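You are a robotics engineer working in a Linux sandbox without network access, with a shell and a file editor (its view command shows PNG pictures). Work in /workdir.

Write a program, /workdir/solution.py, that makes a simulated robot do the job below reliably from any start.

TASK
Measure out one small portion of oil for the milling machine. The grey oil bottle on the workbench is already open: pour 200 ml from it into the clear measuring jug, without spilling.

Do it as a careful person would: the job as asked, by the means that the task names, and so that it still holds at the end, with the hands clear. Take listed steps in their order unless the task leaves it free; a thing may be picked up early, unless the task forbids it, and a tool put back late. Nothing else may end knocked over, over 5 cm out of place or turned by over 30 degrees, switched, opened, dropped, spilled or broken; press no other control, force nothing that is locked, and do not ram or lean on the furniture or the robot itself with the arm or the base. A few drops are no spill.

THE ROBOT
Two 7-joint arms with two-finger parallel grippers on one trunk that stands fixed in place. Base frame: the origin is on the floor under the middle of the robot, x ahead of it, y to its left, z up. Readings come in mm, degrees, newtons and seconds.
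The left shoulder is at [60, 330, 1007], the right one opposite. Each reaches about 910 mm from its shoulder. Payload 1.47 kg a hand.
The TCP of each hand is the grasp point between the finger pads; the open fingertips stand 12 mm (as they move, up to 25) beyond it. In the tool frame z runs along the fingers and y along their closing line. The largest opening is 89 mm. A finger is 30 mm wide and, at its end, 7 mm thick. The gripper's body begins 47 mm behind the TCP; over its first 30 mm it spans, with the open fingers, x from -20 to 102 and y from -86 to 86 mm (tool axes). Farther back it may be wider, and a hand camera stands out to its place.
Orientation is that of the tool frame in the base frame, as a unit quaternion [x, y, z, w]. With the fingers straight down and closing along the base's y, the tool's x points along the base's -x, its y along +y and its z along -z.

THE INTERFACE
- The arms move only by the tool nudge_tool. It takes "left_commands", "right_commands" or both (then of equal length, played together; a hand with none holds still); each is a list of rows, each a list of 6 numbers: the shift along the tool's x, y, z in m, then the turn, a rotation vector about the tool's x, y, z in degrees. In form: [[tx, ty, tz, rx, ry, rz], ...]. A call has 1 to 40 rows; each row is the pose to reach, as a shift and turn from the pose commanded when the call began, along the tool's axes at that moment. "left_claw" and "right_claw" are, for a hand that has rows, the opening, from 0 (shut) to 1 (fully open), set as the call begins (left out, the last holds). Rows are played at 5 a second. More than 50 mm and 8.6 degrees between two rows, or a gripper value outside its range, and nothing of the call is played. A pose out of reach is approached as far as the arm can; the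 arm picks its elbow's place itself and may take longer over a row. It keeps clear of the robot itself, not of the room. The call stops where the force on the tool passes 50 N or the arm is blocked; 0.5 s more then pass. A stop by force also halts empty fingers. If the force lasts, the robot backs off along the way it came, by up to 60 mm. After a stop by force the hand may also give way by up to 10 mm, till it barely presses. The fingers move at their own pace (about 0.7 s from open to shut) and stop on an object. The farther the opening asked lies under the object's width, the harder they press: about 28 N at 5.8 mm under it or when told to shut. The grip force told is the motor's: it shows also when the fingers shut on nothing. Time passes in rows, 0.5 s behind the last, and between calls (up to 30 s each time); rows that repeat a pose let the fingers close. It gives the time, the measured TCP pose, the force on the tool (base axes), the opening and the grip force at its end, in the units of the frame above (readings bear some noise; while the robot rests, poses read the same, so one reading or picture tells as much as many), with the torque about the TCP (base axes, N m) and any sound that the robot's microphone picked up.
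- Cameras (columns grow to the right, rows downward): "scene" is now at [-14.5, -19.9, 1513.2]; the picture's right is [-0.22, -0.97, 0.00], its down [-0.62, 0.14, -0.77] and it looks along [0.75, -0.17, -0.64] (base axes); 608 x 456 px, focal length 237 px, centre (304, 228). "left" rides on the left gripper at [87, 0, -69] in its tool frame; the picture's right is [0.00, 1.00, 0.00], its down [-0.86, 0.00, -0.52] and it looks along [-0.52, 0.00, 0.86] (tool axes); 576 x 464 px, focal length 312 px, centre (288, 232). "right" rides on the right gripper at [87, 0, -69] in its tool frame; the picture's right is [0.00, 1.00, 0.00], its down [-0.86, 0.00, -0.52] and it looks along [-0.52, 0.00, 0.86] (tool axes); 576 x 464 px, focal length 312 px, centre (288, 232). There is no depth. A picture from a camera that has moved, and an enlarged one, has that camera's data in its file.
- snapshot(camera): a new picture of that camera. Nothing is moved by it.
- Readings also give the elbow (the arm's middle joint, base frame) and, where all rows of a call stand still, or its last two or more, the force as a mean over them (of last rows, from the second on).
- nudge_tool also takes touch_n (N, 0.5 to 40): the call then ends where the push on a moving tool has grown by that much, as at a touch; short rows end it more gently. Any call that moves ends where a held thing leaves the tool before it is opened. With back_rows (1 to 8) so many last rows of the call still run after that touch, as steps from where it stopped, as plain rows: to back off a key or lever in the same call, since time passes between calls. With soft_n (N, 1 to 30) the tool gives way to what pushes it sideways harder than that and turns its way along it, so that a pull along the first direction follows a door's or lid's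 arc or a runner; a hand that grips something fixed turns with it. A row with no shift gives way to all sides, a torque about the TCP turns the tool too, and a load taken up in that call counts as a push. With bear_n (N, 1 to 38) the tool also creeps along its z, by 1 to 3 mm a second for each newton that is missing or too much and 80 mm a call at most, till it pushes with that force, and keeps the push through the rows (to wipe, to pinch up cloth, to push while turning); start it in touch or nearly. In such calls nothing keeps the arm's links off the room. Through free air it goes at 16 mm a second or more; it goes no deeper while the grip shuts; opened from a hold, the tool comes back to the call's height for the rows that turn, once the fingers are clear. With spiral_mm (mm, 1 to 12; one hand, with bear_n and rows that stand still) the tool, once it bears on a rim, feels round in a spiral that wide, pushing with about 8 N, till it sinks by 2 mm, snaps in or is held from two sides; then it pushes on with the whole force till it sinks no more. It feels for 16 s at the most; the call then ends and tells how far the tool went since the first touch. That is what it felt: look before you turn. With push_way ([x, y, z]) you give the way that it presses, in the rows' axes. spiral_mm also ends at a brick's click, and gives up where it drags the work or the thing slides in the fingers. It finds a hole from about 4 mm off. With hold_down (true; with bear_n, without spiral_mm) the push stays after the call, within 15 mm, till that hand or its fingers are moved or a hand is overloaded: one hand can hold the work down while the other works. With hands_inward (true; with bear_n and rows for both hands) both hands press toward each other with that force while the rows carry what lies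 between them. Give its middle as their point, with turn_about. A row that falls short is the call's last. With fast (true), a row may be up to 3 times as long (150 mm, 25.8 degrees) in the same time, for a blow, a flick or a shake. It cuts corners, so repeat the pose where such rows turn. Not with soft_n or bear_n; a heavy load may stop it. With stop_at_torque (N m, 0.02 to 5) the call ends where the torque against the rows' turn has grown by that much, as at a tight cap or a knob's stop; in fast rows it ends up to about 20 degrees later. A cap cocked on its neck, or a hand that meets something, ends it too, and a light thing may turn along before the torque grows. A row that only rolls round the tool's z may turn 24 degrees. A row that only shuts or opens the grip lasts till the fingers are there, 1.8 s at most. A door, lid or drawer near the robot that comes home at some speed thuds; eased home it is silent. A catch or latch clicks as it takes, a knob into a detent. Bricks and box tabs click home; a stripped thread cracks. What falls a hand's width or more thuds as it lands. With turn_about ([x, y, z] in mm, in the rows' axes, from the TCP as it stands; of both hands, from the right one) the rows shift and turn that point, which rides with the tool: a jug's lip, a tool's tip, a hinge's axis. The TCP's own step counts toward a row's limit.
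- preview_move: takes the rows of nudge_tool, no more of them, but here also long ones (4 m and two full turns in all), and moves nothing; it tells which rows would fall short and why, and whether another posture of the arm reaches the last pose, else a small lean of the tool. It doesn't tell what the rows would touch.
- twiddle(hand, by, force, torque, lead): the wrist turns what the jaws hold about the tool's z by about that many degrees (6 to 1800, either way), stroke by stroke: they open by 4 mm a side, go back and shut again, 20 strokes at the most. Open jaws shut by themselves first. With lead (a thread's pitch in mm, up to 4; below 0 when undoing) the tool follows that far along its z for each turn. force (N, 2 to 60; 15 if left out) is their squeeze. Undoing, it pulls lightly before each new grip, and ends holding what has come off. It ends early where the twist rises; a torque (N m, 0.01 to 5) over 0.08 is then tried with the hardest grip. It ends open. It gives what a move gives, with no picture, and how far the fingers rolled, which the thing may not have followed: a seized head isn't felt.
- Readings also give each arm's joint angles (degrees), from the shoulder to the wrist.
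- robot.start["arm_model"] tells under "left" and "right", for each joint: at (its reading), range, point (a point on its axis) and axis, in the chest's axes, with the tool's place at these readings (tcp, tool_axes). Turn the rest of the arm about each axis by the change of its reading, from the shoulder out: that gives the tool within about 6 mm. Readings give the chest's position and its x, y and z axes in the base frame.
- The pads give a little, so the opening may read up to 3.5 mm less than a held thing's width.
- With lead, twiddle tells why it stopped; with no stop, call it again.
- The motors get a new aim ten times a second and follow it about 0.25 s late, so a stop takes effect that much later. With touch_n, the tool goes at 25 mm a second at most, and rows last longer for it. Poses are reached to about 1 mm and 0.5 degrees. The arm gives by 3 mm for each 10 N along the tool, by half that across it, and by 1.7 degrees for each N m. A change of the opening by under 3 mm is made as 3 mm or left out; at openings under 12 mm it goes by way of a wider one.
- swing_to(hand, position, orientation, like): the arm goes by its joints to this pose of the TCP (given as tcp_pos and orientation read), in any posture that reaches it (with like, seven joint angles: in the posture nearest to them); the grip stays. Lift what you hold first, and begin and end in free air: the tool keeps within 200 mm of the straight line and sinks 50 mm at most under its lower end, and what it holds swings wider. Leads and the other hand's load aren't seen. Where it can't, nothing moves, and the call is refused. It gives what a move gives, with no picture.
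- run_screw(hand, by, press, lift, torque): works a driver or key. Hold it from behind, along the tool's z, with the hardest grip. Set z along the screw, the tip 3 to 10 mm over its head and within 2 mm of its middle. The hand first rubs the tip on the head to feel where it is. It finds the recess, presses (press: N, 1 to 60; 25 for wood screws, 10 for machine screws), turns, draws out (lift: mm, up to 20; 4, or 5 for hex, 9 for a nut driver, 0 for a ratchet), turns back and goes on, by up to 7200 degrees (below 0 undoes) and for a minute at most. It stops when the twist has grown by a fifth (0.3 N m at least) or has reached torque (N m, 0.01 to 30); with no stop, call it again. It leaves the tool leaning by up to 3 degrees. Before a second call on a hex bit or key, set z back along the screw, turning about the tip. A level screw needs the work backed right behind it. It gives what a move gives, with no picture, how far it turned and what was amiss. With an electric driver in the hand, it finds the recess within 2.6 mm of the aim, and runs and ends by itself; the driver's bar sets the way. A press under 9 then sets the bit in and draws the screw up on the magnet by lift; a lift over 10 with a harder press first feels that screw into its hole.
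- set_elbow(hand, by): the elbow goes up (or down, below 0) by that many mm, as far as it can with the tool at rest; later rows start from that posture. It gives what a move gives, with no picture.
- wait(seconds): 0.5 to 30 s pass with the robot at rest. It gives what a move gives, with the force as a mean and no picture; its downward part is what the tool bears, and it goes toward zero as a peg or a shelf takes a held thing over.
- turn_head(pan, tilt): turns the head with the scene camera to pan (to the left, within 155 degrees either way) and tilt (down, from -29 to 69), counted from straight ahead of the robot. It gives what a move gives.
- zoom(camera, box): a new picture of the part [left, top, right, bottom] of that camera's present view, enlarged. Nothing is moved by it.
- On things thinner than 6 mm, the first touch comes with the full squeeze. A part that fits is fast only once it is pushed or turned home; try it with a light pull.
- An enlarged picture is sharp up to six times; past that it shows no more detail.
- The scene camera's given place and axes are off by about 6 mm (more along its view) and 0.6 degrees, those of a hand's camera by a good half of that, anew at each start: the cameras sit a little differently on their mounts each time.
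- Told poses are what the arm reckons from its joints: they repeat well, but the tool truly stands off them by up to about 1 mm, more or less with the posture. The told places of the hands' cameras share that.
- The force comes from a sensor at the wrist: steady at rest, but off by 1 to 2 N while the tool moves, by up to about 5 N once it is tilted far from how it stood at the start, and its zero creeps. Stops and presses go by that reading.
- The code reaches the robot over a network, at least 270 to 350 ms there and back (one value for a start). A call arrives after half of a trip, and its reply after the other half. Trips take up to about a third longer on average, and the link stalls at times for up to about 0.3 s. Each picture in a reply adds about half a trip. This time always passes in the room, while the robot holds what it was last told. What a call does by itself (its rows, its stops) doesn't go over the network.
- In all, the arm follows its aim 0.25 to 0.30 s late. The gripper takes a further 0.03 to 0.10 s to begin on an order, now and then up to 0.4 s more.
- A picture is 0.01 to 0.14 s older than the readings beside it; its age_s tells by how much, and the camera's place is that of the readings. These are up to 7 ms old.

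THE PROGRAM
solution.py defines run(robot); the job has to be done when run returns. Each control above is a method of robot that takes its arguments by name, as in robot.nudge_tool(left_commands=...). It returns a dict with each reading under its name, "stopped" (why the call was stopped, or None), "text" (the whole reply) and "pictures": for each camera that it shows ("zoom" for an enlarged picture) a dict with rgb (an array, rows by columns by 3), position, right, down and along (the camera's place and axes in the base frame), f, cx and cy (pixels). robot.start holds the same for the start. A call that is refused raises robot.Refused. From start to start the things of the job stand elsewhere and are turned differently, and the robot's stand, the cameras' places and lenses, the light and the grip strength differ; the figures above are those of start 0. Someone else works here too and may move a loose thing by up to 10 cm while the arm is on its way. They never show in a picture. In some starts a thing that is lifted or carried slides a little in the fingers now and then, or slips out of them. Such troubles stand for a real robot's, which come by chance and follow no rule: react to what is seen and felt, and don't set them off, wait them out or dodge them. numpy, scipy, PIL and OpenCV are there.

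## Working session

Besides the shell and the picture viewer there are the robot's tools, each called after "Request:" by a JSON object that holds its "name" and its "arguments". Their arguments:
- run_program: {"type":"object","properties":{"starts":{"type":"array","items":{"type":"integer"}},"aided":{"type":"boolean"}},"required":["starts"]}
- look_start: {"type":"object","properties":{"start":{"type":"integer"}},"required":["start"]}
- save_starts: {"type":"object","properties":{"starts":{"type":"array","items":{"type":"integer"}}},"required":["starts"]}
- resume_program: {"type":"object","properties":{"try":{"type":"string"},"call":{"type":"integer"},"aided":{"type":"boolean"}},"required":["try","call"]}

Start 0 reads:
time: 0.0
left_tcp_pos: [298.6, 116.7, 1269.3]
left_orientation: [-0.001, 1.0, 0.0, 0.0]
left_wrist_force: [0.0, 0.0, 0.0]
left_moment: [0.0, 0.0, 0.0]
left_grip_width: 88.8
left_finger_force: 0.1
left_joint angles: [42.5, -16.9, -0.5, 82.2, -0.1, 114.7, -137.9]
left_elbow: [35.0, 354.1, 1302.9]
right_tcp_pos: [357.3, -161.7, 1236.9]
right_orientation: [0.0, 1.0, 0.0, 0.001]
right_wrist_force: [0.0, 0.0, 0.0]
right_moment: [0.0, 0.0, 0.0]
right_grip_width: 88.8
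right_finger_force: 0.1
right_joint angles: [66.5, -19.8, -25.7, 88.6, -9.0, 109.1, -140.8]
right_elbow: [59.0, -389.0, 1299.2]
chest position: [0.1, -0.2, 1006.8]
chest axes: [[1.0, 0.0, 0.0], [0.0, 1.0, 0.0], [0.0, 0.0, 1.0]]
head pan, tilt: [-12.9, 39.6]
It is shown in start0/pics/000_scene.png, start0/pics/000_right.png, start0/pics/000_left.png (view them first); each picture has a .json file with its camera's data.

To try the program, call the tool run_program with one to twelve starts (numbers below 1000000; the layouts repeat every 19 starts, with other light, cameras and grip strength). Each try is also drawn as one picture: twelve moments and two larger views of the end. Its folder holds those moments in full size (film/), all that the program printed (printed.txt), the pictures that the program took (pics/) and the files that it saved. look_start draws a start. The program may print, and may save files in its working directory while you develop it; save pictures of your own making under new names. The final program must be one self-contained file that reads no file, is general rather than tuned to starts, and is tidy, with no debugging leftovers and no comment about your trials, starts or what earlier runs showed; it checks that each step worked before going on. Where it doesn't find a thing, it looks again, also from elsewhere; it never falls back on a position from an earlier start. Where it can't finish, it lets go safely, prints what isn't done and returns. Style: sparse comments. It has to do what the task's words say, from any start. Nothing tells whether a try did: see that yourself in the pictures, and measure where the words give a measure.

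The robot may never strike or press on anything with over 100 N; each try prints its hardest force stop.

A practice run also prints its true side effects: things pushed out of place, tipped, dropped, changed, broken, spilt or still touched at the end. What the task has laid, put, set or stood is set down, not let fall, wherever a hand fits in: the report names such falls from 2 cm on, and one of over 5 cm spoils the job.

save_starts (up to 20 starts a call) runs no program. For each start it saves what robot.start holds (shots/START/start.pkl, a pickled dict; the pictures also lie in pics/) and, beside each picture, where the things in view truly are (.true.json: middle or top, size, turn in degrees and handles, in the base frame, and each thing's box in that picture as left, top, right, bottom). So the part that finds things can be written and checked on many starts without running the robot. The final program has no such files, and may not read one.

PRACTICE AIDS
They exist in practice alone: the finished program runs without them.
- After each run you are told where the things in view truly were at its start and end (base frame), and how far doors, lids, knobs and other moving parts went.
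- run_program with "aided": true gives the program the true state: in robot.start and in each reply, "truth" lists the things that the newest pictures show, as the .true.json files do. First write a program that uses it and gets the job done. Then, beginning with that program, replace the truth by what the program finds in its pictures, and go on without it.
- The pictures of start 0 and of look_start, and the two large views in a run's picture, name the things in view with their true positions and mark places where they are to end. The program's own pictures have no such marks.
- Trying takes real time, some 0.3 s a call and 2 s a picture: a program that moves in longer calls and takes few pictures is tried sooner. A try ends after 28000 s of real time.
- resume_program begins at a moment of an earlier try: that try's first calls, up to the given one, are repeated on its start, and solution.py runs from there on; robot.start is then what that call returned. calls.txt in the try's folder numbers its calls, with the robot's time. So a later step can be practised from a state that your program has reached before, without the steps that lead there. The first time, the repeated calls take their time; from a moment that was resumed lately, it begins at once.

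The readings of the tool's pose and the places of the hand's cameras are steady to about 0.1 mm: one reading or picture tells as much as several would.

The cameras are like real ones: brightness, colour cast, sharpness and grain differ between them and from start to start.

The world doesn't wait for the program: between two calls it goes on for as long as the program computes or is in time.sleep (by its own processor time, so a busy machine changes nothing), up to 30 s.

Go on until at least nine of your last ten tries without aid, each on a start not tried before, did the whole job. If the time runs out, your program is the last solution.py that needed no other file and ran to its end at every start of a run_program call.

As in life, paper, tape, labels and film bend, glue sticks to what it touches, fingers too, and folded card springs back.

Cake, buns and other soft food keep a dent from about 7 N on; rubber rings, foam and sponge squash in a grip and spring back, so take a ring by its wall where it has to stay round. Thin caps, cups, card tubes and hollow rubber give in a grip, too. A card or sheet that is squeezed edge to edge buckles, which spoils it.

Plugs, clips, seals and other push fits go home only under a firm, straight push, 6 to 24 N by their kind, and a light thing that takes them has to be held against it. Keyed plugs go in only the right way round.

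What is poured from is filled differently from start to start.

```bash
cd /workdir; ls -laR . | head -50; cat start0/pics/*.json; nproc; free -g; python3 -V
```

```text
.:
total 16
drwxr-xr-x  4 agent agent 4096 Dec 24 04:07 .
drwxr-xr-x 22 root  root  4096 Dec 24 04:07 ..
drwxr-xr-x  2 agent agent 4096 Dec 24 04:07 pics
drwxr-xr-x  3 agent agent 4096 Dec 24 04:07 start0

./pics:
total 8
drwxr-xr-x 2 agent agent 4096 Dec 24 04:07 .
drwxr-xr-x 4 agent agent 4096 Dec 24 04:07 ..

./start0:
total 12
drwxr-xr-x 3 agent agent 4096 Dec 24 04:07 .
drwxr-xr-x 4 agent agent 4096 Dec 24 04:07 ..
drwxr-xr-x 2 agent agent 4096 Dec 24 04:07 pics

./start0/pics:
total 1132
drwxr-xr-x 2 agent agent   4096 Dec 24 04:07 .
drwxr-xr-x 3 agent agent   4096 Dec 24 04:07 ..
-rw-r--r-- 1 agent agent    188 Jan  1  1970 000_left.json
-rw-r--r-- 1 agent agent 387643 Jan  1  1970 000_left.png
-rw-r--r-- 1 agent agent    195 Jan  1  1970 000_right.json
-rw-r--r-- 1 agent agent 359285 Jan  1  1970 000_right.png
-rw-r--r-- 1 agent agent    197 Jan  1  1970 000_scene.json
-rw-r--r-- 1 agent agent 386261 Jan  1  1970 000_scene.png
{"position": [212.1, 116.3, 1337.2], "right": [-0.0011, 1.0, 0.0004], "down": [0.856, 0.0008, 0.517], "along": [0.517, 0.001, -0.856], "f": 311.7, "cx": 288.0, "cy": 232.0, "age_s": 0.026}{"position": [269.8, -161.3, 1303.9], "right": [0.0007, 1.0, 0.0002], "down": [0.8545, -0.0007, 0.5194], "along": [0.5194, -0.0002, -0.8545], "f": 311.7, "cx": 288.0, "cy": 232.0, "age_s": 0.025}{"position": [-14.5, -19.9, 1513.2], "right": [-0.2224, -0.9749, 0.0], "down": [-0.6214, 0.1418, -0.7706], "along": [0.7513, -0.1714, -0.6373], "f": 237.4, "cx": 304.0, "cy": 228.0, "age_s": 0.021}2
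               total        used        free      shared  buff/cache   available
Mem:               3           0           3           0           0           3
Swap:              0           0           0
Python 3.13.15
```

View /workdir/start0/pics/000_scene.png

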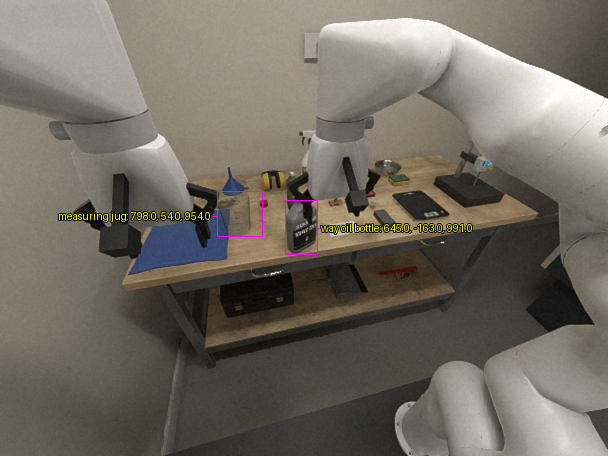

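View /workdir/start0/pics/000_right.png

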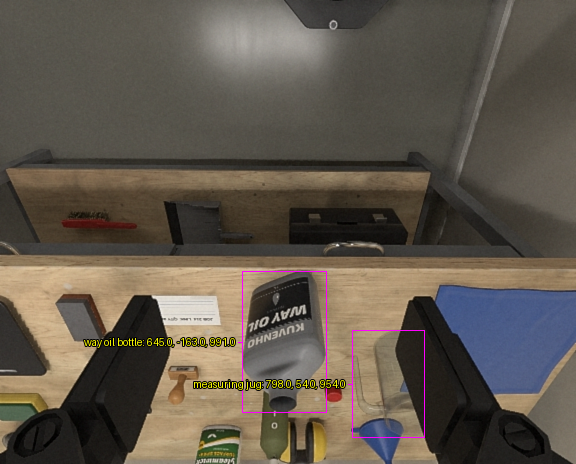

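View /workdir/start0/pics/000_left.png

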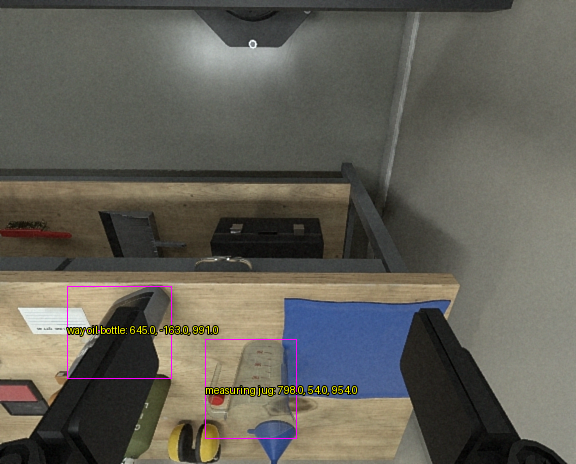

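Request:
{"name": "save_starts", "arguments": {"starts": [0,1,2,3,4,5,6,7,8,9,10,11,12,13,14,15,16,17,18]}}

```text
shots/0: start.pkl, pics/000_scene.true.json, pics/000_right.true.json, pics/000_left.true.json
shots/1: start.pkl, pics/000_scene.true.json, pics/000_right.true.json, pics/000_left.true.json
shots/2: start.pkl, pics/000_scene.true.json, pics/000_right.true.json, pics/000_left.true.json
shots/3: start.pkl, pics/000_scene.true.json, pics/000_right.true.json, pics/000_left.true.json
shots/4: start.pkl, pics/000_scene.true.json, pics/000_right.true.json, pics/000_left.true.json
shots/5: start.pkl, pics/000_scene.true.json, pics/000_right.true.json, pics/000_left.true.json
shots/6: start.pkl, pics/000_scene.true.json, pics/000_right.true.json, pics/000_left.true.json
shots/7: start.pkl, pics/000_scene.true.json, pics/000_right.true.json, pics/000_left.true.json
shots/8: start.pkl, pics/000_scene.true.json, pics/000_right.true.json, pics/000_left.true.json
shots/9: start.pkl, pics/000_scene.true.json, pics/000_right.true.json, pics/000_left.true.json
shots/10: start.pkl, pics/000_scene.true.json, pics/000_right.true.json, pics/000_left.true.json
shots/11: start.pkl, pics/000_scene.true.json, pics/000_right.true.json, pics/000_left.true.json
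shots/12: start.pkl, pics/000_scene.true.json, pics/000_right.true.json, pics/000_left.true.json
shots/13: start.pkl, pics/000_scene.true.json, pics/000_right.true.json, pics/000_left.true.json
shots/14: start.pkl, pics/000_scene.true.json, pics/000_right.true.json, pics/000_left.true.json
shots/15: start.pkl, pics/000_scene.true.json, pics/000_right.true.json, pics/000_left.true.json
shots/16: start.pkl, pics/000_scene.true.json, pics/000_right.true.json, pics/000_left.true.json
shots/17: start.pkl, pics/000_scene.true.json, pics/000_right.true.json, pics/000_left.true.json
shots/18: start.pkl, pics/000_scene.true.json, pics/000_right.true.json, pics/000_left.true.json
```

```bash
cd /workdir; ls -R shots/0; cat shots/0/pics/000_scene.true.json; echo; cat shots/0/pics/000_right.true.json; echo; python3 -c "
import pickle
d=pickle.load(open('shots/0/start.pkl','rb'))
for k,v in d.items():
    if k=='pictures': print({a:list(b.keys()) for a,b in v.items()})
    else: print(k,v)
"; pip list 2>/dev/null
```

```text
shots/0:
pics
start.pkl

shots/0/pics:
000_left.json
000_left.png
000_left.true.json
000_right.json
000_right.png
000_right.true.json
000_scene.json
000_scene.png
000_scene.true.json
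{"time_s": 0.0, "things": [{"name": "way oil bottle", "centre": [645.0, -163.0, 991.0], "size": [117.0, 58.0, 223.0], "yaw": -64.0, "tilt": 0, "foot_top_z": [880.0, 1103.0], "box": [285, 200, 317, 254]}, {"name": "measuring jug", "centre": [798.0, 54.0, 954.0], "size": [173.0, 120.0, 145.0], "yaw": -91.0, "tilt": 2, "foot_top_z": [878.0, 1030.0], "handles": [[798.0, -26.0, 958.0]], "box": [217, 191, 262, 236]}]}
{"time_s": 0.0, "things": [{"name": "way oil bottle", "centre": [645.0, -163.0, 991.0], "size": [117.0, 58.0, 223.0], "yaw": -64.0, "tilt": 0, "foot_top_z": [880.0, 1103.0], "box": [242, 271, 326, 412]}, {"name": "measuring jug", "centre": [798.0, 54.0, 954.0], "size": [173.0, 120.0, 145.0], "yaw": -91.0, "tilt": 2, "foot_top_z": [878.0, 1030.0], "handles": [[798.0, -26.0, 958.0]], "box": [352, 330, 424, 437]}]}
stopped None
text time: 0.0
left_tcp_pos: [298.6, 116.7, 1269.3]
left_orientation: [-0.001, 1.0, 0.0, 0.0]
left_wrist_force: [0.0, 0.0, 0.0]
left_moment: [0.0, 0.0, 0.0]
left_grip_width: 88.8
left_finger_force: 0.1
left_joint angles: [42.5, -16.9, -0.5, 82.2, -0.1, 114.7, -137.9]
left_elbow: [35.0, 354.1, 1302.9]
right_tcp_pos: [357.3, -161.7, 1236.9]
right_orientation: [0.0, 1.0, 0.0, 0.001]
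right_wrist_force: [0.0, 0.0, 0.0]
right_moment: [0.0, 0.0, 0.0]
right_grip_width: 88.8
right_finger_force: 0.1
right_joint angles: [66.5, -19.8, -25.7, 88.6, -9.0, 109.1, -140.8]
right_elbow: [59.0, -389.0, 1299.2]
chest position: [0.1, -0.2, 1006.8]
chest axes: [[1.0, 0.0, 0.0], [0.0, 1.0, 0.0], [0.0, 0.0, 1.0]]
head pan, tilt: [-12.9, 39.6]
time 0.0
left_tcp_pos [298.6, 116.7, 1269.3]
left_orientation [-0.001, 1.0, 0.0, 0.0]
left_wrist_force [0.0, 0.0, 0.0]
left_moment [0.0, 0.0, 0.0]
left_grip_width 88.8
left_finger_force 0.1
left_joint angles [42.5, -16.9, -0.5, 82.2, -0.1, 114.7, -137.9]
left_elbow [35.0, 354.1, 1302.9]
right_tcp_pos [357.3, -161.7, 1236.9]
right_orientation [0.0, 1.0, 0.0, 0.001]
right_wrist_force [0.0, 0.0, 0.0]
right_moment [0.0, 0.0, 0.0]
right_grip_width 88.8
right_finger_force 0.1
right_joint angles [66.5, -19.8, -25.7, 88.6, -9.0, 109.1, -140.8]
right_elbow [59.0, -389.0, 1299.2]
chest position [0.1, -0.2, 1006.8]
chest axes [[1.0, 0.0, 0.0], [0.0, 1.0, 0.0], [0.0, 0.0, 1.0]]
head pan, tilt [-12.9, 39.6]
{'scene': ['position', 'right', 'down', 'along', 'f', 'cx', 'cy', 'age_s', 'rgb'], 'right': ['position', 'right', 'down', 'along', 'f', 'cx', 'cy', 'age_s', 'rgb'], 'left': ['position', 'right', 'down', 'along', 'f', 'cx', 'cy', 'age_s', 'rgb']}
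arm_model {'left': {'at': [42.52, -16.85, -0.52, 82.19, -0.15, 114.69, -137.94], 'range': [[-175.0, 175.0], [-116.0, 118.0], [-175.0, 175.0], [-3.0, 181.0], [-175.0, 175.0], [-95.0, 178.0], [-175.0, 175.0]], 'point': [[60.0, 330.0, 0.0], [60.0, 330.0, 0.0], [-2.6, 387.4, 280.4], [34.7, 353.8, 295.6], [242.3, 167.5, 509.0], [242.3, 167.5, 509.0], [298.8, 116.7, 412.0]], 'axis': [[0.0, 0.0, -1.0], [0.6759, 0.737, 0.0], [0.2137, -0.1959, -0.9571], [0.6695, 0.7428, -0.0026], [-0.6758, 0.6076, -0.4173], [0.6687, 0.7435, -0.0003], [0.0005, -0.0001, 1.0]], 'slides': [False, False, False, False, False, False, False], 'tcp': [298.7, 116.7, 262.2], 'tool_axes': [[-1.0, -0.0015, 0.0005], [-0.0015, 1.0, 0.0001], [-0.0005, 0.0001, -1.0]]}, 'right': {'at': [66.53, -19.78, -25.65, 88.58, -9.02, 109.08, -140.78], 'range': [[-175.0, 175.0], [-116.0, 118.0], [-175.0, 175.0], [-3.0, 181.0], [-175.0, 175.0], [-95.0, 178.0], [-175.0, 175.0]], 'point': [[60.0, -330.0, 0.0], [60.0, -330.0, 0.0], [20.5, -421.0, 275.7], [59.1, -389.2, 291.7], [297.7, -209.7, 476.5], [297.7, -209.7, 476.5], [356.8, -161.6, 379.6]], 'axis': [[0.0, 0.0, 1.0], [-0.9173, 0.3983, 0.0], [-0.1348, -0.3104, 0.941], [-0.6646, 0.7327, 0.1465], [0.7314, 0.5977, 0.3284], [-0.6324, 0.7746, -0.0016], [0.0022, -0.0003, -1.0]], 'slides': [False, False, False, False, False, False, False], 'tcp': [357.1, -161.7, 229.8], 'tool_axes': [[-1.0, -0.0001, -0.0022], [-0.0001, 1.0, -0.0003], [0.0022, -0.0003, -1.0]]}}
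```

```bash
cd /workdir; cat > tools_list.py <<'E'
import json,pickle,numpy as np
from PIL import Image, ImageDraw
ims=[]
for s in range(19):
    d=pickle.load(open(f'shots/{s}/start.pkl','rb'))
    th={}
    for c in ['scene','left','right']:
        for t in json.load(open(f'shots/{s}/pics/000_{c}.true.json'))['things']: th[t['name']]=t
    print(s, d['head pan, tilt'], d['chest position'], d['left_tcp_pos'], d['right_tcp_pos'], d['pictures']['scene']['position'], d['pictures']['scene']['f'], d['pictures']['left']['f'])
    for n,t in th.items(): print('    ',n,t['centre'],t['size'],t['yaw'],t['tilt'],t['foot_top_z'],t.get('handles'))
    ims.append(d['pictures']['scene']['rgb'])
for k in range(0,19,6):
    W=Image.new('RGB',(608*3,456*2))
    for i,im in enumerate(ims[k:k+6]):
        I=Image.fromarray(im); ImageDraw.Draw(I).text((5,5),str(k+i),fill='red')
        W.paste(I,(608*(i%3),456*(i//3)))
    W.save(f'pics/m{k}.png')
E
python3 tools_list.py
```

```text
0 [-12.9, 39.6] [0.1, -0.2, 1006.8] [298.6, 116.7, 1269.3] [357.3, -161.7, 1236.9] [ -14.5  -19.9 1513.2] 237.4 311.7
     way oil bottle [645.0, -163.0, 991.0] [117.0, 58.0, 223.0] -64.0 0 [880.0, 1103.0] None
     measuring jug [798.0, 54.0, 954.0] [173.0, 120.0, 145.0] -91.0 2 [878.0, 1030.0] [[798.0, -26.0, 958.0]]
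1 [8.0, 38.7] [0.1, -0.1, 1007.1] [302.9, 104.5, 1277.7] [297.6, -118.1, 1303.8] [ -12.5   12.6 1514.6] 297.4 311.7
     way oil bottle [561.0, -144.0, 991.0] [117.0, 58.0, 223.0] -43.0 0 [880.0, 1103.0] None
     measuring jug [698.0, 104.0, 954.0] [173.0, 120.0, 145.0] -91.0 2 [878.0, 1030.0] [[698.0, 23.0, 958.0]]
2 [-6.7, 26.5] [-0.2, 0.0, 1006.8] [299.5, 113.8, 1301.0] [257.6, -546.9, 1310.8] [  -5.7  -11.3 1534.7] 258.6 311.7
     way oil bottle [838.0, -241.0, 991.0] [117.0, 58.0, 223.0] -5.0 0 [880.0, 1103.0] None
     measuring jug [698.0, 104.0, 954.0] [173.0, 120.0, 145.0] -91.0 2 [878.0, 1030.0] [[698.0, 23.0, 958.0]]
3 [0.6, 43.6] [-0.1, -0.1, 1007.0] [246.0, 205.6, 1317.5] [387.5, -57.9, 1235.7] [-1.540e+01  9.000e-01  1.507e+03] 296.1 311.7
     way oil bottle [727.0, 46.0, 991.0] [117.0, 58.0, 223.0] 121.0 0 [880.0, 1103.0] None
     measuring jug [798.0, 254.0, 954.0] [173.0, 120.0, 145.0] -91.0 2 [878.0, 1030.0] [[798.0, 173.0, 958.0]]
4 [-7.2, 34.8] [0.1, -0.1, 1007.1] [360.9, 153.8, 1236.4] [347.7, -609.1, 1236.2] [  -9.8  -11.6 1520.9] 235.9 311.7
     way oil bottle [745.0, -146.0, 991.0] [117.0, 58.0, 223.0] -120.0 0 [880.0, 1103.0] None
     measuring jug [748.0, 104.0, 954.0] [173.0, 120.0, 145.0] -91.0 2 [878.0, 1030.0] [[748.0, 23.0, 958.0]]
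5 [-2.3, 36.8] [0.3, 0.1, 1007.0] [326.0, 217.6, 1286.1] [407.9, -529.5, 1235.9] [ -10.3   -3.7 1517.5] 246.8 311.7
     way oil bottle [654.0, 63.0, 991.0] [117.0, 58.0, 223.0] -107.0 0 [880.0, 1103.0] None
     measuring jug [748.0, 254.0, 954.0] [173.0, 120.0, 145.0] -91.0 2 [878.0, 1030.0] [[748.0, 174.0, 958.0]]Traceback (most recent call last):
  File "/workdir/tools_list.py", line 10, in <module>
    for n,t in th.items(): print('    ',n,t['centre'],t['size'],t['yaw'],t['tilt'],t['foot_top_z'],t.get('handles'))
                                                      ~^^^^^^^^
KeyError: 'size'
```

```bash
cd /workdir; sed -i "s/print('    ',n,t\['centre'\].*/print('    ',{k:v for k,v in t.items() if k!='box'})/" tools_list.py; python3 tools_list.py
```

```text
0 [-12.9, 39.6] [0.1, -0.2, 1006.8] [298.6, 116.7, 1269.3] [357.3, -161.7, 1236.9] [ -14.5  -19.9 1513.2] 237.4 311.7
     {'name': 'way oil bottle', 'centre': [645.0, -163.0, 991.0], 'size': [117.0, 58.0, 223.0], 'yaw': -64.0, 'tilt': 0, 'foot_top_z': [880.0, 1103.0]}
     {'name': 'measuring jug', 'centre': [798.0, 54.0, 954.0], 'size': [173.0, 120.0, 145.0], 'yaw': -91.0, 'tilt': 2, 'foot_top_z': [878.0, 1030.0], 'handles': [[798.0, -26.0, 958.0]]}
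1 [8.0, 38.7] [0.1, -0.1, 1007.1] [302.9, 104.5, 1277.7] [297.6, -118.1, 1303.8] [ -12.5   12.6 1514.6] 297.4 311.7
     {'name': 'way oil bottle', 'centre': [561.0, -144.0, 991.0], 'size': [117.0, 58.0, 223.0], 'yaw': -43.0, 'tilt': 0, 'foot_top_z': [880.0, 1103.0]}
     {'name': 'measuring jug', 'centre': [698.0, 104.0, 954.0], 'size': [173.0, 120.0, 145.0], 'yaw': -91.0, 'tilt': 2, 'foot_top_z': [878.0, 1030.0], 'handles': [[698.0, 23.0, 958.0]]}
2 [-6.7, 26.5] [-0.2, 0.0, 1006.8] [299.5, 113.8, 1301.0] [257.6, -546.9, 1310.8] [  -5.7  -11.3 1534.7] 258.6 311.7
     {'name': 'way oil bottle', 'centre': [838.0, -241.0, 991.0], 'size': [117.0, 58.0, 223.0], 'yaw': -5.0, 'tilt': 0, 'foot_top_z': [880.0, 1103.0]}
     {'name': 'measuring jug', 'centre': [698.0, 104.0, 954.0], 'size': [173.0, 120.0, 145.0], 'yaw': -91.0, 'tilt': 2, 'foot_top_z': [878.0, 1030.0], 'handles': [[698.0, 23.0, 958.0]]}
3 [0.6, 43.6] [-0.1, -0.1, 1007.0] [246.0, 205.6, 1317.5] [387.5, -57.9, 1235.7] [-1.540e+01  9.000e-01  1.507e+03] 296.1 311.7
     {'name': 'way oil bottle', 'centre': [727.0, 46.0, 991.0], 'size': [117.0, 58.0, 223.0], 'yaw': 121.0, 'tilt': 0, 'foot_top_z': [880.0, 1103.0]}
     {'name': 'measuring jug', 'centre': [798.0, 254.0, 954.0], 'size': [173.0, 120.0, 145.0], 'yaw': -91.0, 'tilt': 2, 'foot_top_z': [878.0, 1030.0], 'handles': [[798.0, 173.0, 958.0]]}
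4 [-7.2, 34.8] [0.1, -0.1, 1007.1] [360.9, 153.8, 1236.4] [347.7, -609.1, 1236.2] [  -9.8  -11.6 1520.9] 235.9 311.7
     {'name': 'way oil bottle', 'centre': [745.0, -146.0, 991.0], 'size': [117.0, 58.0, 223.0], 'yaw': -120.0, 'tilt': 0, 'foot_top_z': [880.0, 1103.0]}
     {'name': 'measuring jug', 'centre': [748.0, 104.0, 954.0], 'size': [173.0, 120.0, 145.0], 'yaw': -91.0, 'tilt': 2, 'foot_top_z': [878.0, 1030.0], 'handles': [[748.0, 23.0, 958.0]]}
5 [-2.3, 36.8] [0.3, 0.1, 1007.0] [326.0, 217.6, 1286.1] [407.9, -529.5, 1235.9] [ -10.3   -3.7 1517.5] 246.8 311.7
     {'name': 'way oil bottle', 'centre': [654.0, 63.0, 991.0], 'size': [117.0, 58.0, 223.0], 'yaw': -107.0, 'tilt': 0, 'foot_top_z': [880.0, 1103.0]}
     {'name': 'measuring jug', 'centre': [748.0, 254.0, 954.0], 'size': [173.0, 120.0, 145.0], 'yaw': -91.0, 'tilt': 2, 'foot_top_z': [878.0, 1030.0], 'handles': [[748.0, 174.0, 958.0]]}
     {'name': 'parts scale tare button', 'centre': [634.0, -605.0, 899.0], 'handles': [[634.0, -605.0, 901.0]], 'moves': 'slides', 'axis': [0.0, 0.0, -1.0], 'now': -0.0, 'shut_open': [0.0, 2.0]}
6 [3.5, 31.6] [0.1, 0.1, 1007.0] [260.9, 186.0, 1327.4] [385.8, -563.0, 1236.7] [  -7.5    5.8 1526.1] 281.1 311.7
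     {'name': 'way oil bottle', 'centre': [676.0, -21.0, 991.0], 'size': [117.0, 58.0, 223.0], 'yaw': -99.0, 'tilt': 0, 'foot_top_z': [880.0, 1103.0]}
     {'name': 'measuring jug', 'centre': [798.0, 204.0, 954.0], 'size': [173.0, 120.0, 145.0], 'yaw': -91.0, 'tilt': 2, 'foot_top_z': [878.0, 1030.0], 'handles': [[798.0, 123.0, 958.0]]}
7 [-3.2, 31.4] [0.1, 0.2, 1007.0] [327.3, 213.8, 1272.3] [308.2, -89.5, 1257.3] [  -7.3   -5.3 1526.3] 236.4 311.7
     {'name': 'way oil bottle', 'centre': [613.0, -6.0, 991.0], 'size': [117.0, 58.0, 223.0], 'yaw': -4.0, 'tilt': 0, 'foot_top_z': [880.0, 1103.0]}
     {'name': 'measuring jug', 'centre': [648.0, 204.0, 954.0], 'size': [173.0, 120.0, 145.0], 'yaw': -91.0, 'tilt': 2, 'foot_top_z': [878.0, 1030.0], 'handles': [[648.0, 124.0, 958.0]]}
8 [-0.5, 41.5] [-0.1, -0.1, 1007.0] [375.8, 110.2, 1237.0] [293.9, -127.9, 1282.0] [-1.3600e+01 -8.0000e-01  1.5102e+03] 301.3 311.7
     {'name': 'way oil bottle', 'centre': [625.0, -143.0, 991.0], 'size': [117.0, 58.0, 223.0], 'yaw': -151.0, 'tilt': 0, 'foot_top_z': [880.0, 1103.0]}
     {'name': 'measuring jug', 'centre': [748.0, 104.0, 954.0], 'size': [173.0, 120.0, 145.0], 'yaw': -91.0, 'tilt': 2, 'foot_top_z': [878.0, 1030.0], 'handles': [[748.0, 23.0, 958.0]]}
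9 [12.6, 40.2] [-0.1, -0.0, 1006.8] [324.2, 220.1, 1236.9] [309.6, -81.1, 1267.6] [ -14.9   19.5 1512.2] 300.1 311.7
     {'name': 'way oil bottle', 'centre': [539.0, -13.0, 991.0], 'size': [117.0, 58.0, 223.0], 'yaw': 115.0, 'tilt': 0, 'foot_top_z': [880.0, 1103.0]}
     {'name': 'measuring jug', 'centre': [698.0, 204.0, 954.0], 'size': [173.0, 120.0, 145.0], 'yaw': -91.0, 'tilt': 2, 'foot_top_z': [878.0, 1030.0], 'handles': [[698.0, 123.0, 958.0]]}
10 [4.8, 40.3] [0.1, 0.0, 1006.9] [283.3, 270.3, 1268.0] [459.9, -49.7, 1236.5] [ -13.1    7.6 1512. ] 312.4 311.7
     {'name': 'way oil bottle', 'centre': [559.0, 133.0, 991.0], 'size': [117.0, 58.0, 223.0], 'yaw': 117.0, 'tilt': 0, 'foot_top_z': [880.0, 1103.0]}
     {'name': 'measuring jug', 'centre': [698.0, 204.0, 954.0], 'size': [173.0, 120.0, 145.0], 'yaw': -91.0, 'tilt': 2, 'foot_top_z': [878.0, 1030.0], 'handles': [[698.0, 123.0, 958.0]]}
     {'name': 'spray button', 'centre': [800.0, -30.0, 1051.0], 'handles': [[800.0, -30.0, 1057.0]], 'moves': 'slides', 'axis': [0.0, 0.0, -1.0], 'now': -0.0, 'shut_open': [0.0, 4.0]}
     {'name': 'job card', 'centre': [600.0, -200.0, 881.0], 'size': [127.0, 76.0, 2.0], 'yaw': -90.0, 'tilt': 0, 'foot_top_z': [880.0, 882.0]}
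     {'name': 'oil spray can', 'centre': [800.0, -30.0, 964.0], 'size': [52.0, 52.0, 168.0], 'yaw': -90.0, 'tilt': 0, 'foot_top_z': [880.0, 1048.0]}
11 [10.0, 38.4] [-0.0, -0.1, 1006.9] [290.6, 134.4, 1296.8] [296.7, -121.4, 1288.4] [ -12.7   15.8 1515.1] 250.8 311.7
     {'name': 'way oil bottle', 'centre': [591.0, -120.0, 991.0], 'size': [117.0, 58.0, 223.0], 'yaw': 99.0, 'tilt': 0, 'foot_top_z': [880.0, 1103.0]}
     {'name': 'measuring jug', 'centre': [748.0, 154.0, 954.0], 'size': [173.0, 120.0, 145.0], 'yaw': -91.0, 'tilt': 2, 'foot_top_z': [878.0, 1030.0], 'handles': [[748.0, 73.0, 958.0]]}
12 [-0.2, 40.9] [0.1, 0.0, 1007.1] [277.9, 159.8, 1281.8] [376.4, -109.1, 1236.5] [-1.3200e+01 -3.0000e-01  1.5111e+03] 266.7 311.7
     {'name': 'way oil bottle', 'centre': [541.0, -59.0, 991.0], 'size': [117.0, 58.0, 223.0], 'yaw': -70.0, 'tilt': 0, 'foot_top_z': [880.0, 1103.0]}
     {'name': 'measuring jug', 'centre': [698.0, 104.0, 954.0], 'size': [173.0, 120.0, 145.0], 'yaw': -91.0, 'tilt': 2, 'foot_top_z': [878.0, 1030.0], 'handles': [[698.0, 23.0, 958.0]]}
13 [-9.0, 38.8] [0.0, -0.1, 1006.9] [364.5, 142.5, 1236.6] [248.1, -554.7, 1315.5] [ -12.7  -14.1 1514.4] 235.5 311.7
     {'name': 'way oil bottle', 'centre': [783.0, -311.0, 991.0], 'size': [117.0, 58.0, 223.0], 'yaw': 97.0, 'tilt': 0, 'foot_top_z': [880.0, 1103.0]}
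     {'name': 'measuring jug', 'centre': [798.0, 104.0, 954.0], 'size': [173.0, 120.0, 145.0], 'yaw': -91.0, 'tilt': 2, 'foot_top_z': [878.0, 1030.0], 'handles': [[798.0, 23.0, 958.0]]}
14 [17.3, 29.2] [-0.1, -0.1, 1007.0] [341.5, 191.5, 1266.0] [371.4, -123.8, 1236.6] [ -10.5   28.6 1530.1] 308.2 311.7
     {'name': 'way oil bottle', 'centre': [739.0, -17.0, 991.0], 'size': [117.0, 58.0, 223.0], 'yaw': 47.0, 'tilt': 0, 'foot_top_z': [880.0, 1103.0]}
     {'name': 'measuring jug', 'centre': [798.0, 154.0, 954.0], 'size': [173.0, 120.0, 145.0], 'yaw': -91.0, 'tilt': 2, 'foot_top_z': [878.0, 1030.0], 'handles': [[798.0, 73.0, 958.0]]}
15 [4.8, 31.7] [-0.1, 0.1, 1007.0] [296.4, 122.4, 1266.8] [313.3, -67.0, 1278.9] [  -7.7    8.  1525.9] 251.4 311.7
     {'name': 'way oil bottle', 'centre': [657.0, 17.0, 991.0], 'size': [117.0, 58.0, 223.0], 'yaw': -53.0, 'tilt': 0, 'foot_top_z': [880.0, 1103.0]}
     {'name': 'measuring jug', 'centre': [798.0, 104.0, 954.0], 'size': [173.0, 120.0, 145.0], 'yaw': -91.0, 'tilt': 2, 'foot_top_z': [878.0, 1030.0], 'handles': [[798.0, 23.0, 958.0]]}
16 [-8.4, 31.5] [0.1, -0.1, 1007.0] [345.0, 183.1, 1236.7] [369.6, -130.3, 1236.5] [  -8.3  -13.9 1526.2] 254.6 311.7
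     {'name': 'way oil bottle', 'centre': [721.0, -121.0, 991.0], 'size': [117.0, 58.0, 223.0], 'yaw': 108.0, 'tilt': 0, 'foot_top_z': [880.0, 1103.0]}
     {'name': 'measuring jug', 'centre': [748.0, 154.0, 954.0], 'size': [173.0, 120.0, 145.0], 'yaw': -91.0, 'tilt': 2, 'foot_top_z': [878.0, 1030.0], 'handles': [[748.0, 74.0, 958.0]]}
17 [9.0, 48.9] [0.1, 0.0, 1007.1] [359.5, 155.4, 1236.9] [345.4, -184.3, 1236.6] [ -21.1   12.9 1499.3] 238.6 311.7
     {'name': 'way oil bottle', 'centre': [634.0, -118.0, 991.0], 'size': [117.0, 58.0, 223.0], 'yaw': -66.0, 'tilt': 0, 'foot_top_z': [880.0, 1103.0]}
     {'name': 'measuring jug', 'centre': [648.0, 104.0, 954.0], 'size': [173.0, 120.0, 145.0], 'yaw': -91.0, 'tilt': 2, 'foot_top_z': [878.0, 1030.0], 'handles': [[648.0, 23.0, 958.0]]}
     {'name': 'job card', 'centre': [550.0, -300.0, 881.0], 'size': [127.0, 76.0, 2.0], 'yaw': -90.0, 'tilt': 0, 'foot_top_z': [880.0, 882.0]}
     {'name': 'spray button', 'centre': [750.0, -130.0, 1051.0], 'handles': [[750.0, -130.0, 1057.0]], 'moves': 'slides', 'axis': [0.0, 0.0, -1.0], 'now': -0.0, 'shut_open': [0.0, 4.0]}
18 [-1.8, 28.8] [0.0, -0.0, 1006.9] [356.1, 162.5, 1237.4] [375.4, -111.1, 1236.6] [  -6.    -3.1 1530.8] 260.4 311.7
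     {'name': 'way oil bottle', 'centre': [641.0, 25.0, 991.0], 'size': [117.0, 58.0, 223.0], 'yaw': -82.0, 'tilt': 0, 'foot_top_z': [880.0, 1103.0]}
     {'name': 'measuring jug', 'centre': [798.0, 104.0, 954.0], 'size': [173.0, 120.0, 145.0], 'yaw': -91.0, 'tilt': 2, 'foot_top_z': [878.0, 1030.0], 'handles': [[798.0, 23.0, 958.0]]}
```

View /workdir/pics/m0.png

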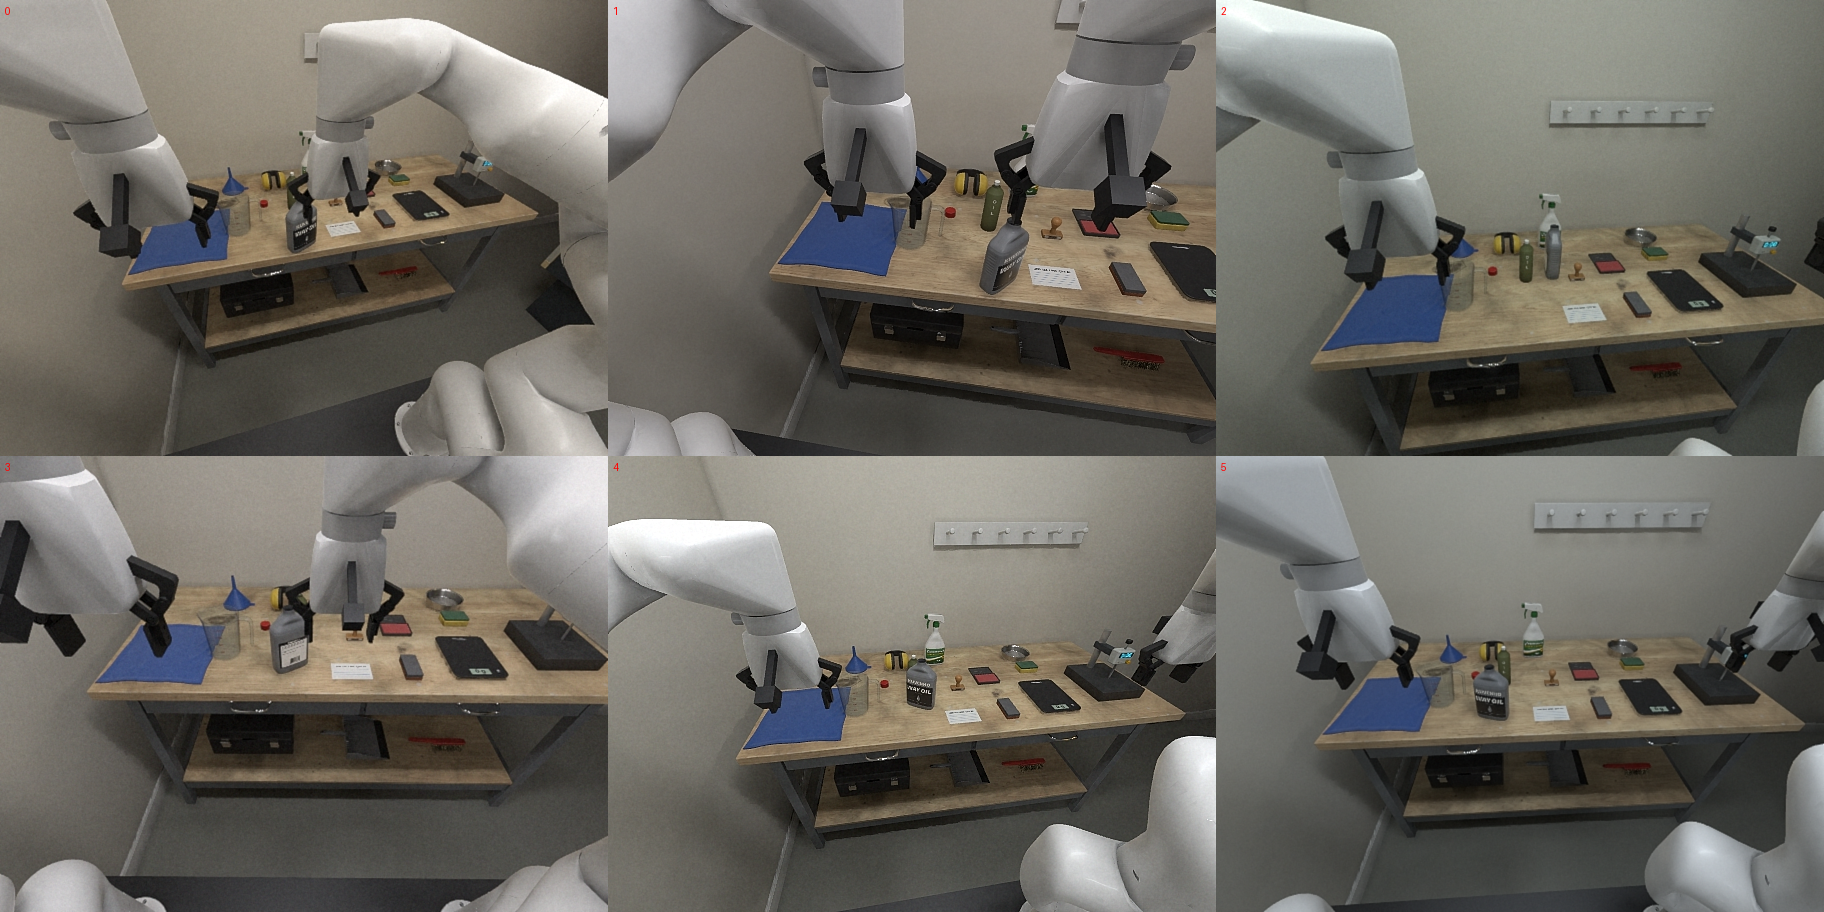

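View /workdir/pics/m6.png

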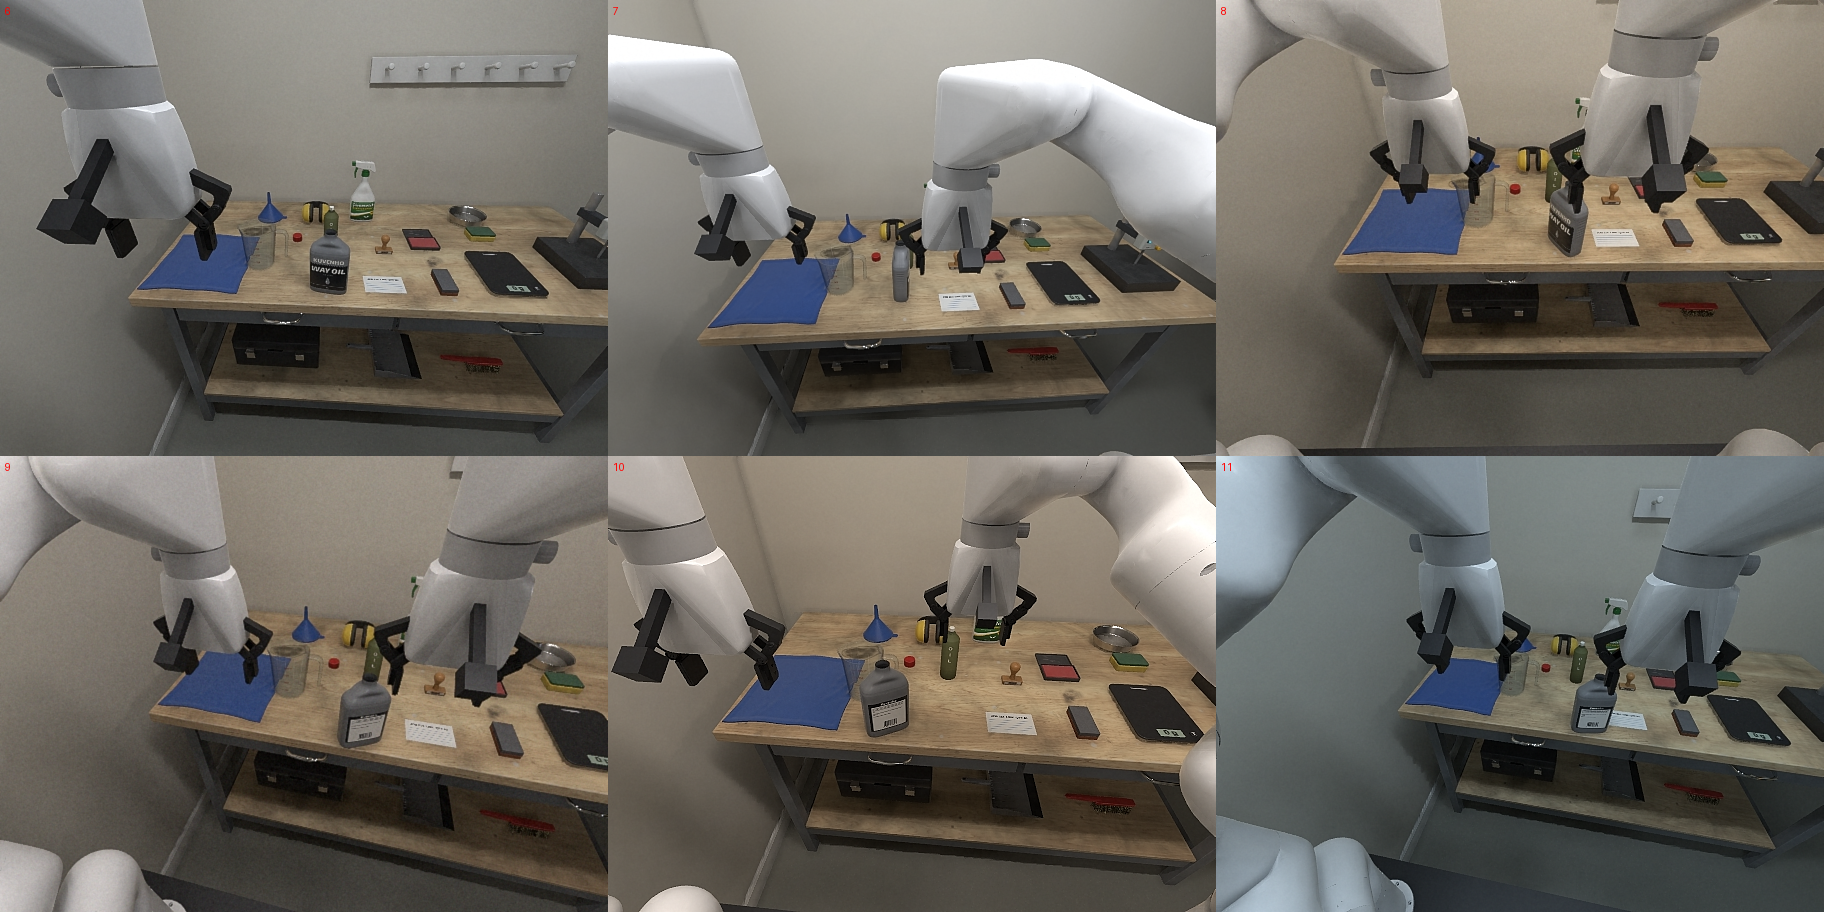

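View /workdir/pics/m12.png

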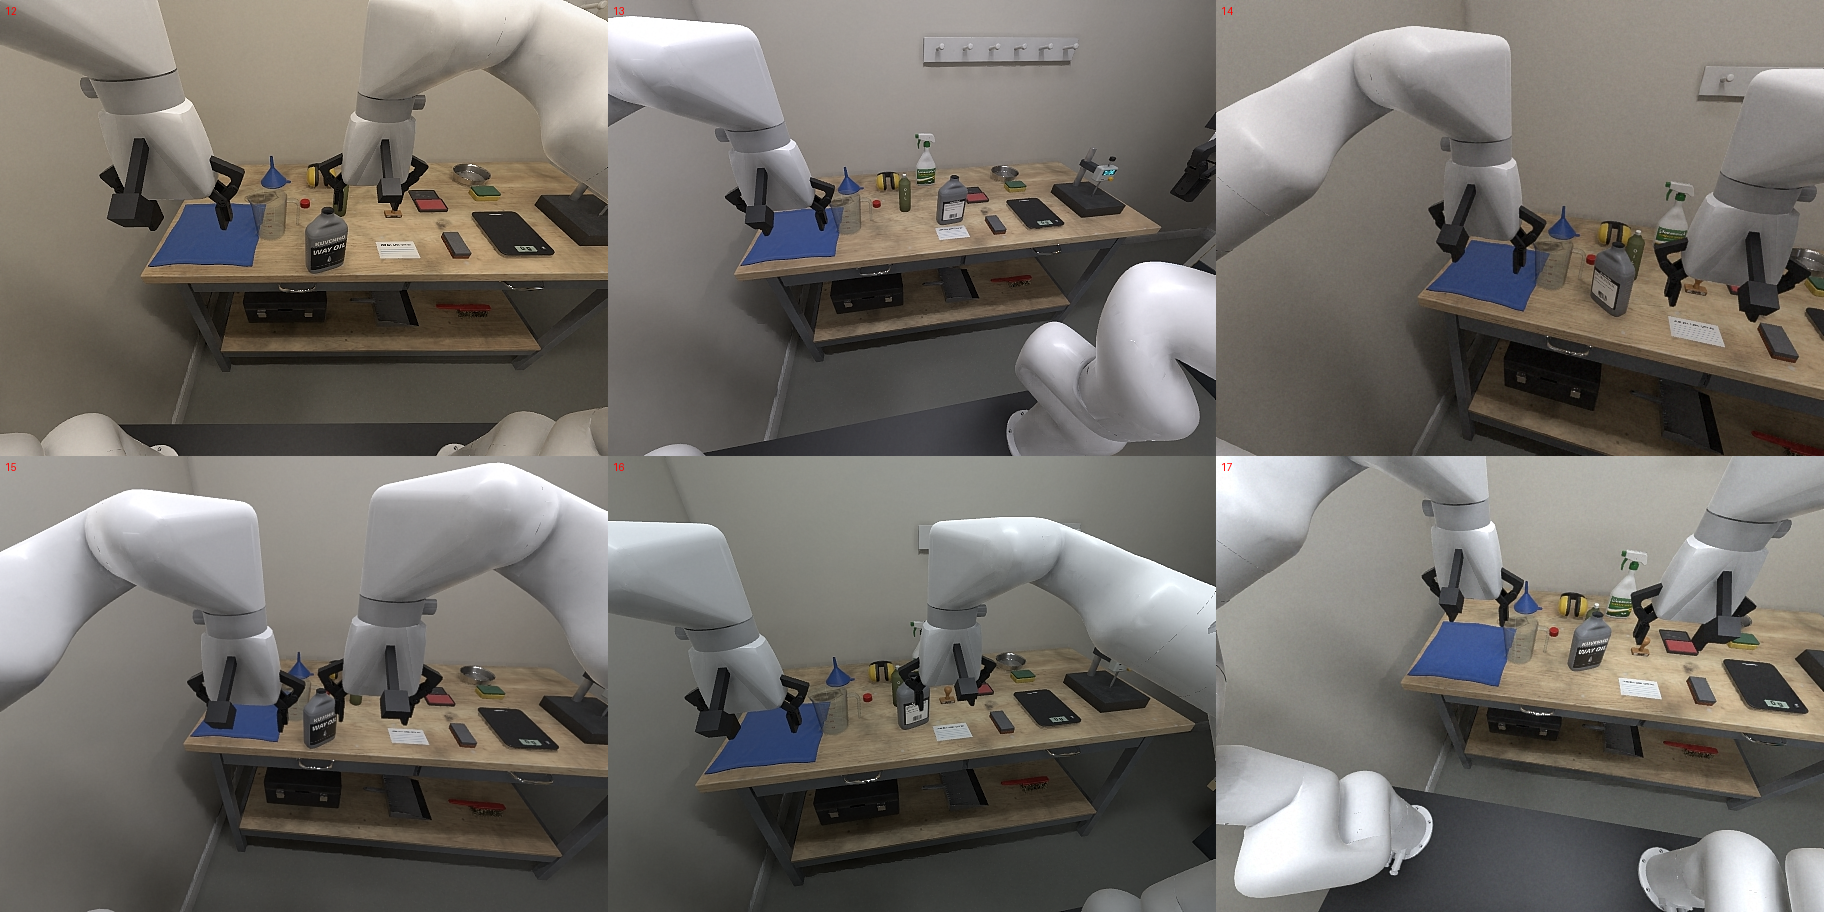

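```bash
mkdir -p /workdir/dev; cd /workdir; cat > dev/kin0.py <<'E'
import pickle,numpy as np
from scipy.spatial.transform import Rotation as Rot
np.set_printoptions(precision=3,suppress=True)
for s in [0,1,2,5]:
  d=pickle.load(open(f'shots/{s}/start.pkl','rb'))
  for h in ['left','right']:
    m=d['arm_model'][h]
    P=np.array(m['point'],float);A=np.array(m['axis'],float);q=np.radians(m['at'])
    T=np.eye(4)
    P0=[];A0=[]
    for i in range(7):
        P0.append(T[:3,:3]@P[i]+T[:3,3]);A0.append(T[:3,:3]@A[i])
        R=Rot.from_rotvec(-q[i]*A[i]/np.linalg.norm(A[i])).as_matrix()
        M=np.eye(4);M[:3,:3]=R;M[:3,3]=P[i]-R@P[i]
        T=T@M
    print(s,h);print(np.c_[np.array(P0),np.array(A0)]);print(T[:3,:3]@m['tcp']+T[:3,3],(T[:3,:3]@np.array(m['tool_axes']).T).T.ravel())
E
python3 dev/kin0.py | head -40; python3 -c "import cv2,scipy,numpy;print(cv2.__version__,scipy.__version__,numpy.__version__)"; python3 -c "import matplotlib" ; python3 -c "import torch"; which gcc
```

```text
0 left
[[ 60.    330.      0.      0.      0.     -1.   ]
 [ 60.    330.      0.      0.      1.      0.   ]
 [ 59.993 329.992 292.981   0.      0.     -1.   ]
 [112.445 329.961 292.977   0.      1.      0.   ]
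 [ 34.884 330.015 635.51    0.     -0.     -1.   ]
 [ 34.884 330.015 635.51    0.      1.      0.   ]
 [-41.147 330.07  732.47    0.     -0.     -1.   ]]
[-41.187 330.09  882.27 ] [-1.  0. -0. -0. -1.  0. -0.  0.  1.]
0 right
[[  60.    -330.       0.       0.       0.       1.   ]
 [  60.    -330.       0.       0.       1.       0.   ]
 [  59.95  -330.012  293.005    0.       0.       1.   ]
 [ 112.459 -330.025  292.987    0.       1.      -0.   ]
 [  34.906 -329.999  635.458   -0.      -0.       1.   ]
 [  34.906 -329.999  635.458    0.       1.      -0.   ]
 [ -41.151 -329.952  732.47    -0.       0.       1.   ]]
[ -41.187 -329.894  882.271] [-1. -0. -0.  0. -1.  0. -0.  0.  1.]
1 left
[[ 60.    330.      0.      0.      0.     -1.   ]
 [ 60.    330.      0.      0.      1.      0.   ]
 [ 59.983 329.971 292.979   0.      0.     -1.   ]
 [112.467 330.006 293.016   0.      1.      0.   ]
 [ 34.99  330.04  635.491   0.     -0.     -1.   ]
 [ 34.99  330.04  635.491   0.      1.     -0.   ]
 [-41.085 330.017 732.416   0.     -0.     -1.   ]]
[-41.158 329.978 882.216] [-1.  0. -0. -0. -1.  0. -0.  0.  1.]
1 right
[[  60.    -330.       0.       0.       0.       1.   ]
 [  60.    -330.       0.       0.       1.       0.   ]
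 [  60.071 -330.002  292.966    0.       0.       1.   ]
 [ 112.514 -330.074  292.952    0.       1.      -0.   ]
 [  34.995 -330.004  635.52     0.       0.       1.   ]
 [  34.995 -330.004  635.52     0.       1.      -0.   ]
 [ -40.936 -329.978  732.558    0.       0.       1.   ]]
[ -40.938 -329.998  882.358] [-1.  0.  0. -0. -1.  0.  0.  0.  1.]
2 left
[[ 60.    330.      0.      0.      0.     -1.   ]
 [ 60.    330.      0.      0.      1.      0.   ]
 [ 59.982 329.963 292.975  -0.      0.     -1.   ]
4.12.0 1.16.1 2.3.5Traceback (most recent call last):
  File "<string>", line 1, in <module>
    import matplotlib
ModuleNotFoundError: No module named 'matplotlib'
Traceback (most recent call last):
  File "<string>", line 1, in <module>
    import torch
ModuleNotFoundError: No module named 'torch'
which: no gcc in (/usr/local/sbin:/usr/local/bin:/usr/sbin:/usr/bin:/sbin:/bin)
```

Request:
{"name": "look_start", "arguments": {"start": 10}}

```text
time: 0.0
left_tcp_pos: [283.3, 270.3, 1268.0]
left_orientation: [0.001, 1.0, 0.0, 0.0]
left_wrist_force: [0.0, 0.0, 0.0]
left_moment: [0.0, 0.0, 0.0]
left_grip_width: 88.8
left_finger_force: 0.0
left_joint angles: [72.8, -39.2, -23.6, 92.1, -17.7, 123.4, -135.9]
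left_elbow: [36.2, 478.0, 1263.9]
right_tcp_pos: [459.9, -49.7, 1236.5]
right_orientation: [0.0, 1.0, 0.0, -0.001]
right_wrist_force: [0.0, 0.0, 0.0]
right_moment: [0.0, 0.0, 0.0]
right_grip_width: 88.8
right_finger_force: 0.1
right_joint angles: [24.0, 16.3, 16.3, 50.4, -4.9, 113.9, -142.2]
right_elbow: [173.1, -263.0, 1274.0]
chest position: [0.1, 0.0, 1006.9]
chest axes: [[1.0, -0.0002, 0.0], [0.0002, 1.0, 0.0], [0.0, 0.0, 1.0]]
head pan, tilt: [4.8, 40.3]
pictures: runs/002_start10/pics/000_scene.png, runs/002_start10/pics/000_right.png, runs/002_start10/pics/000_left.png
```

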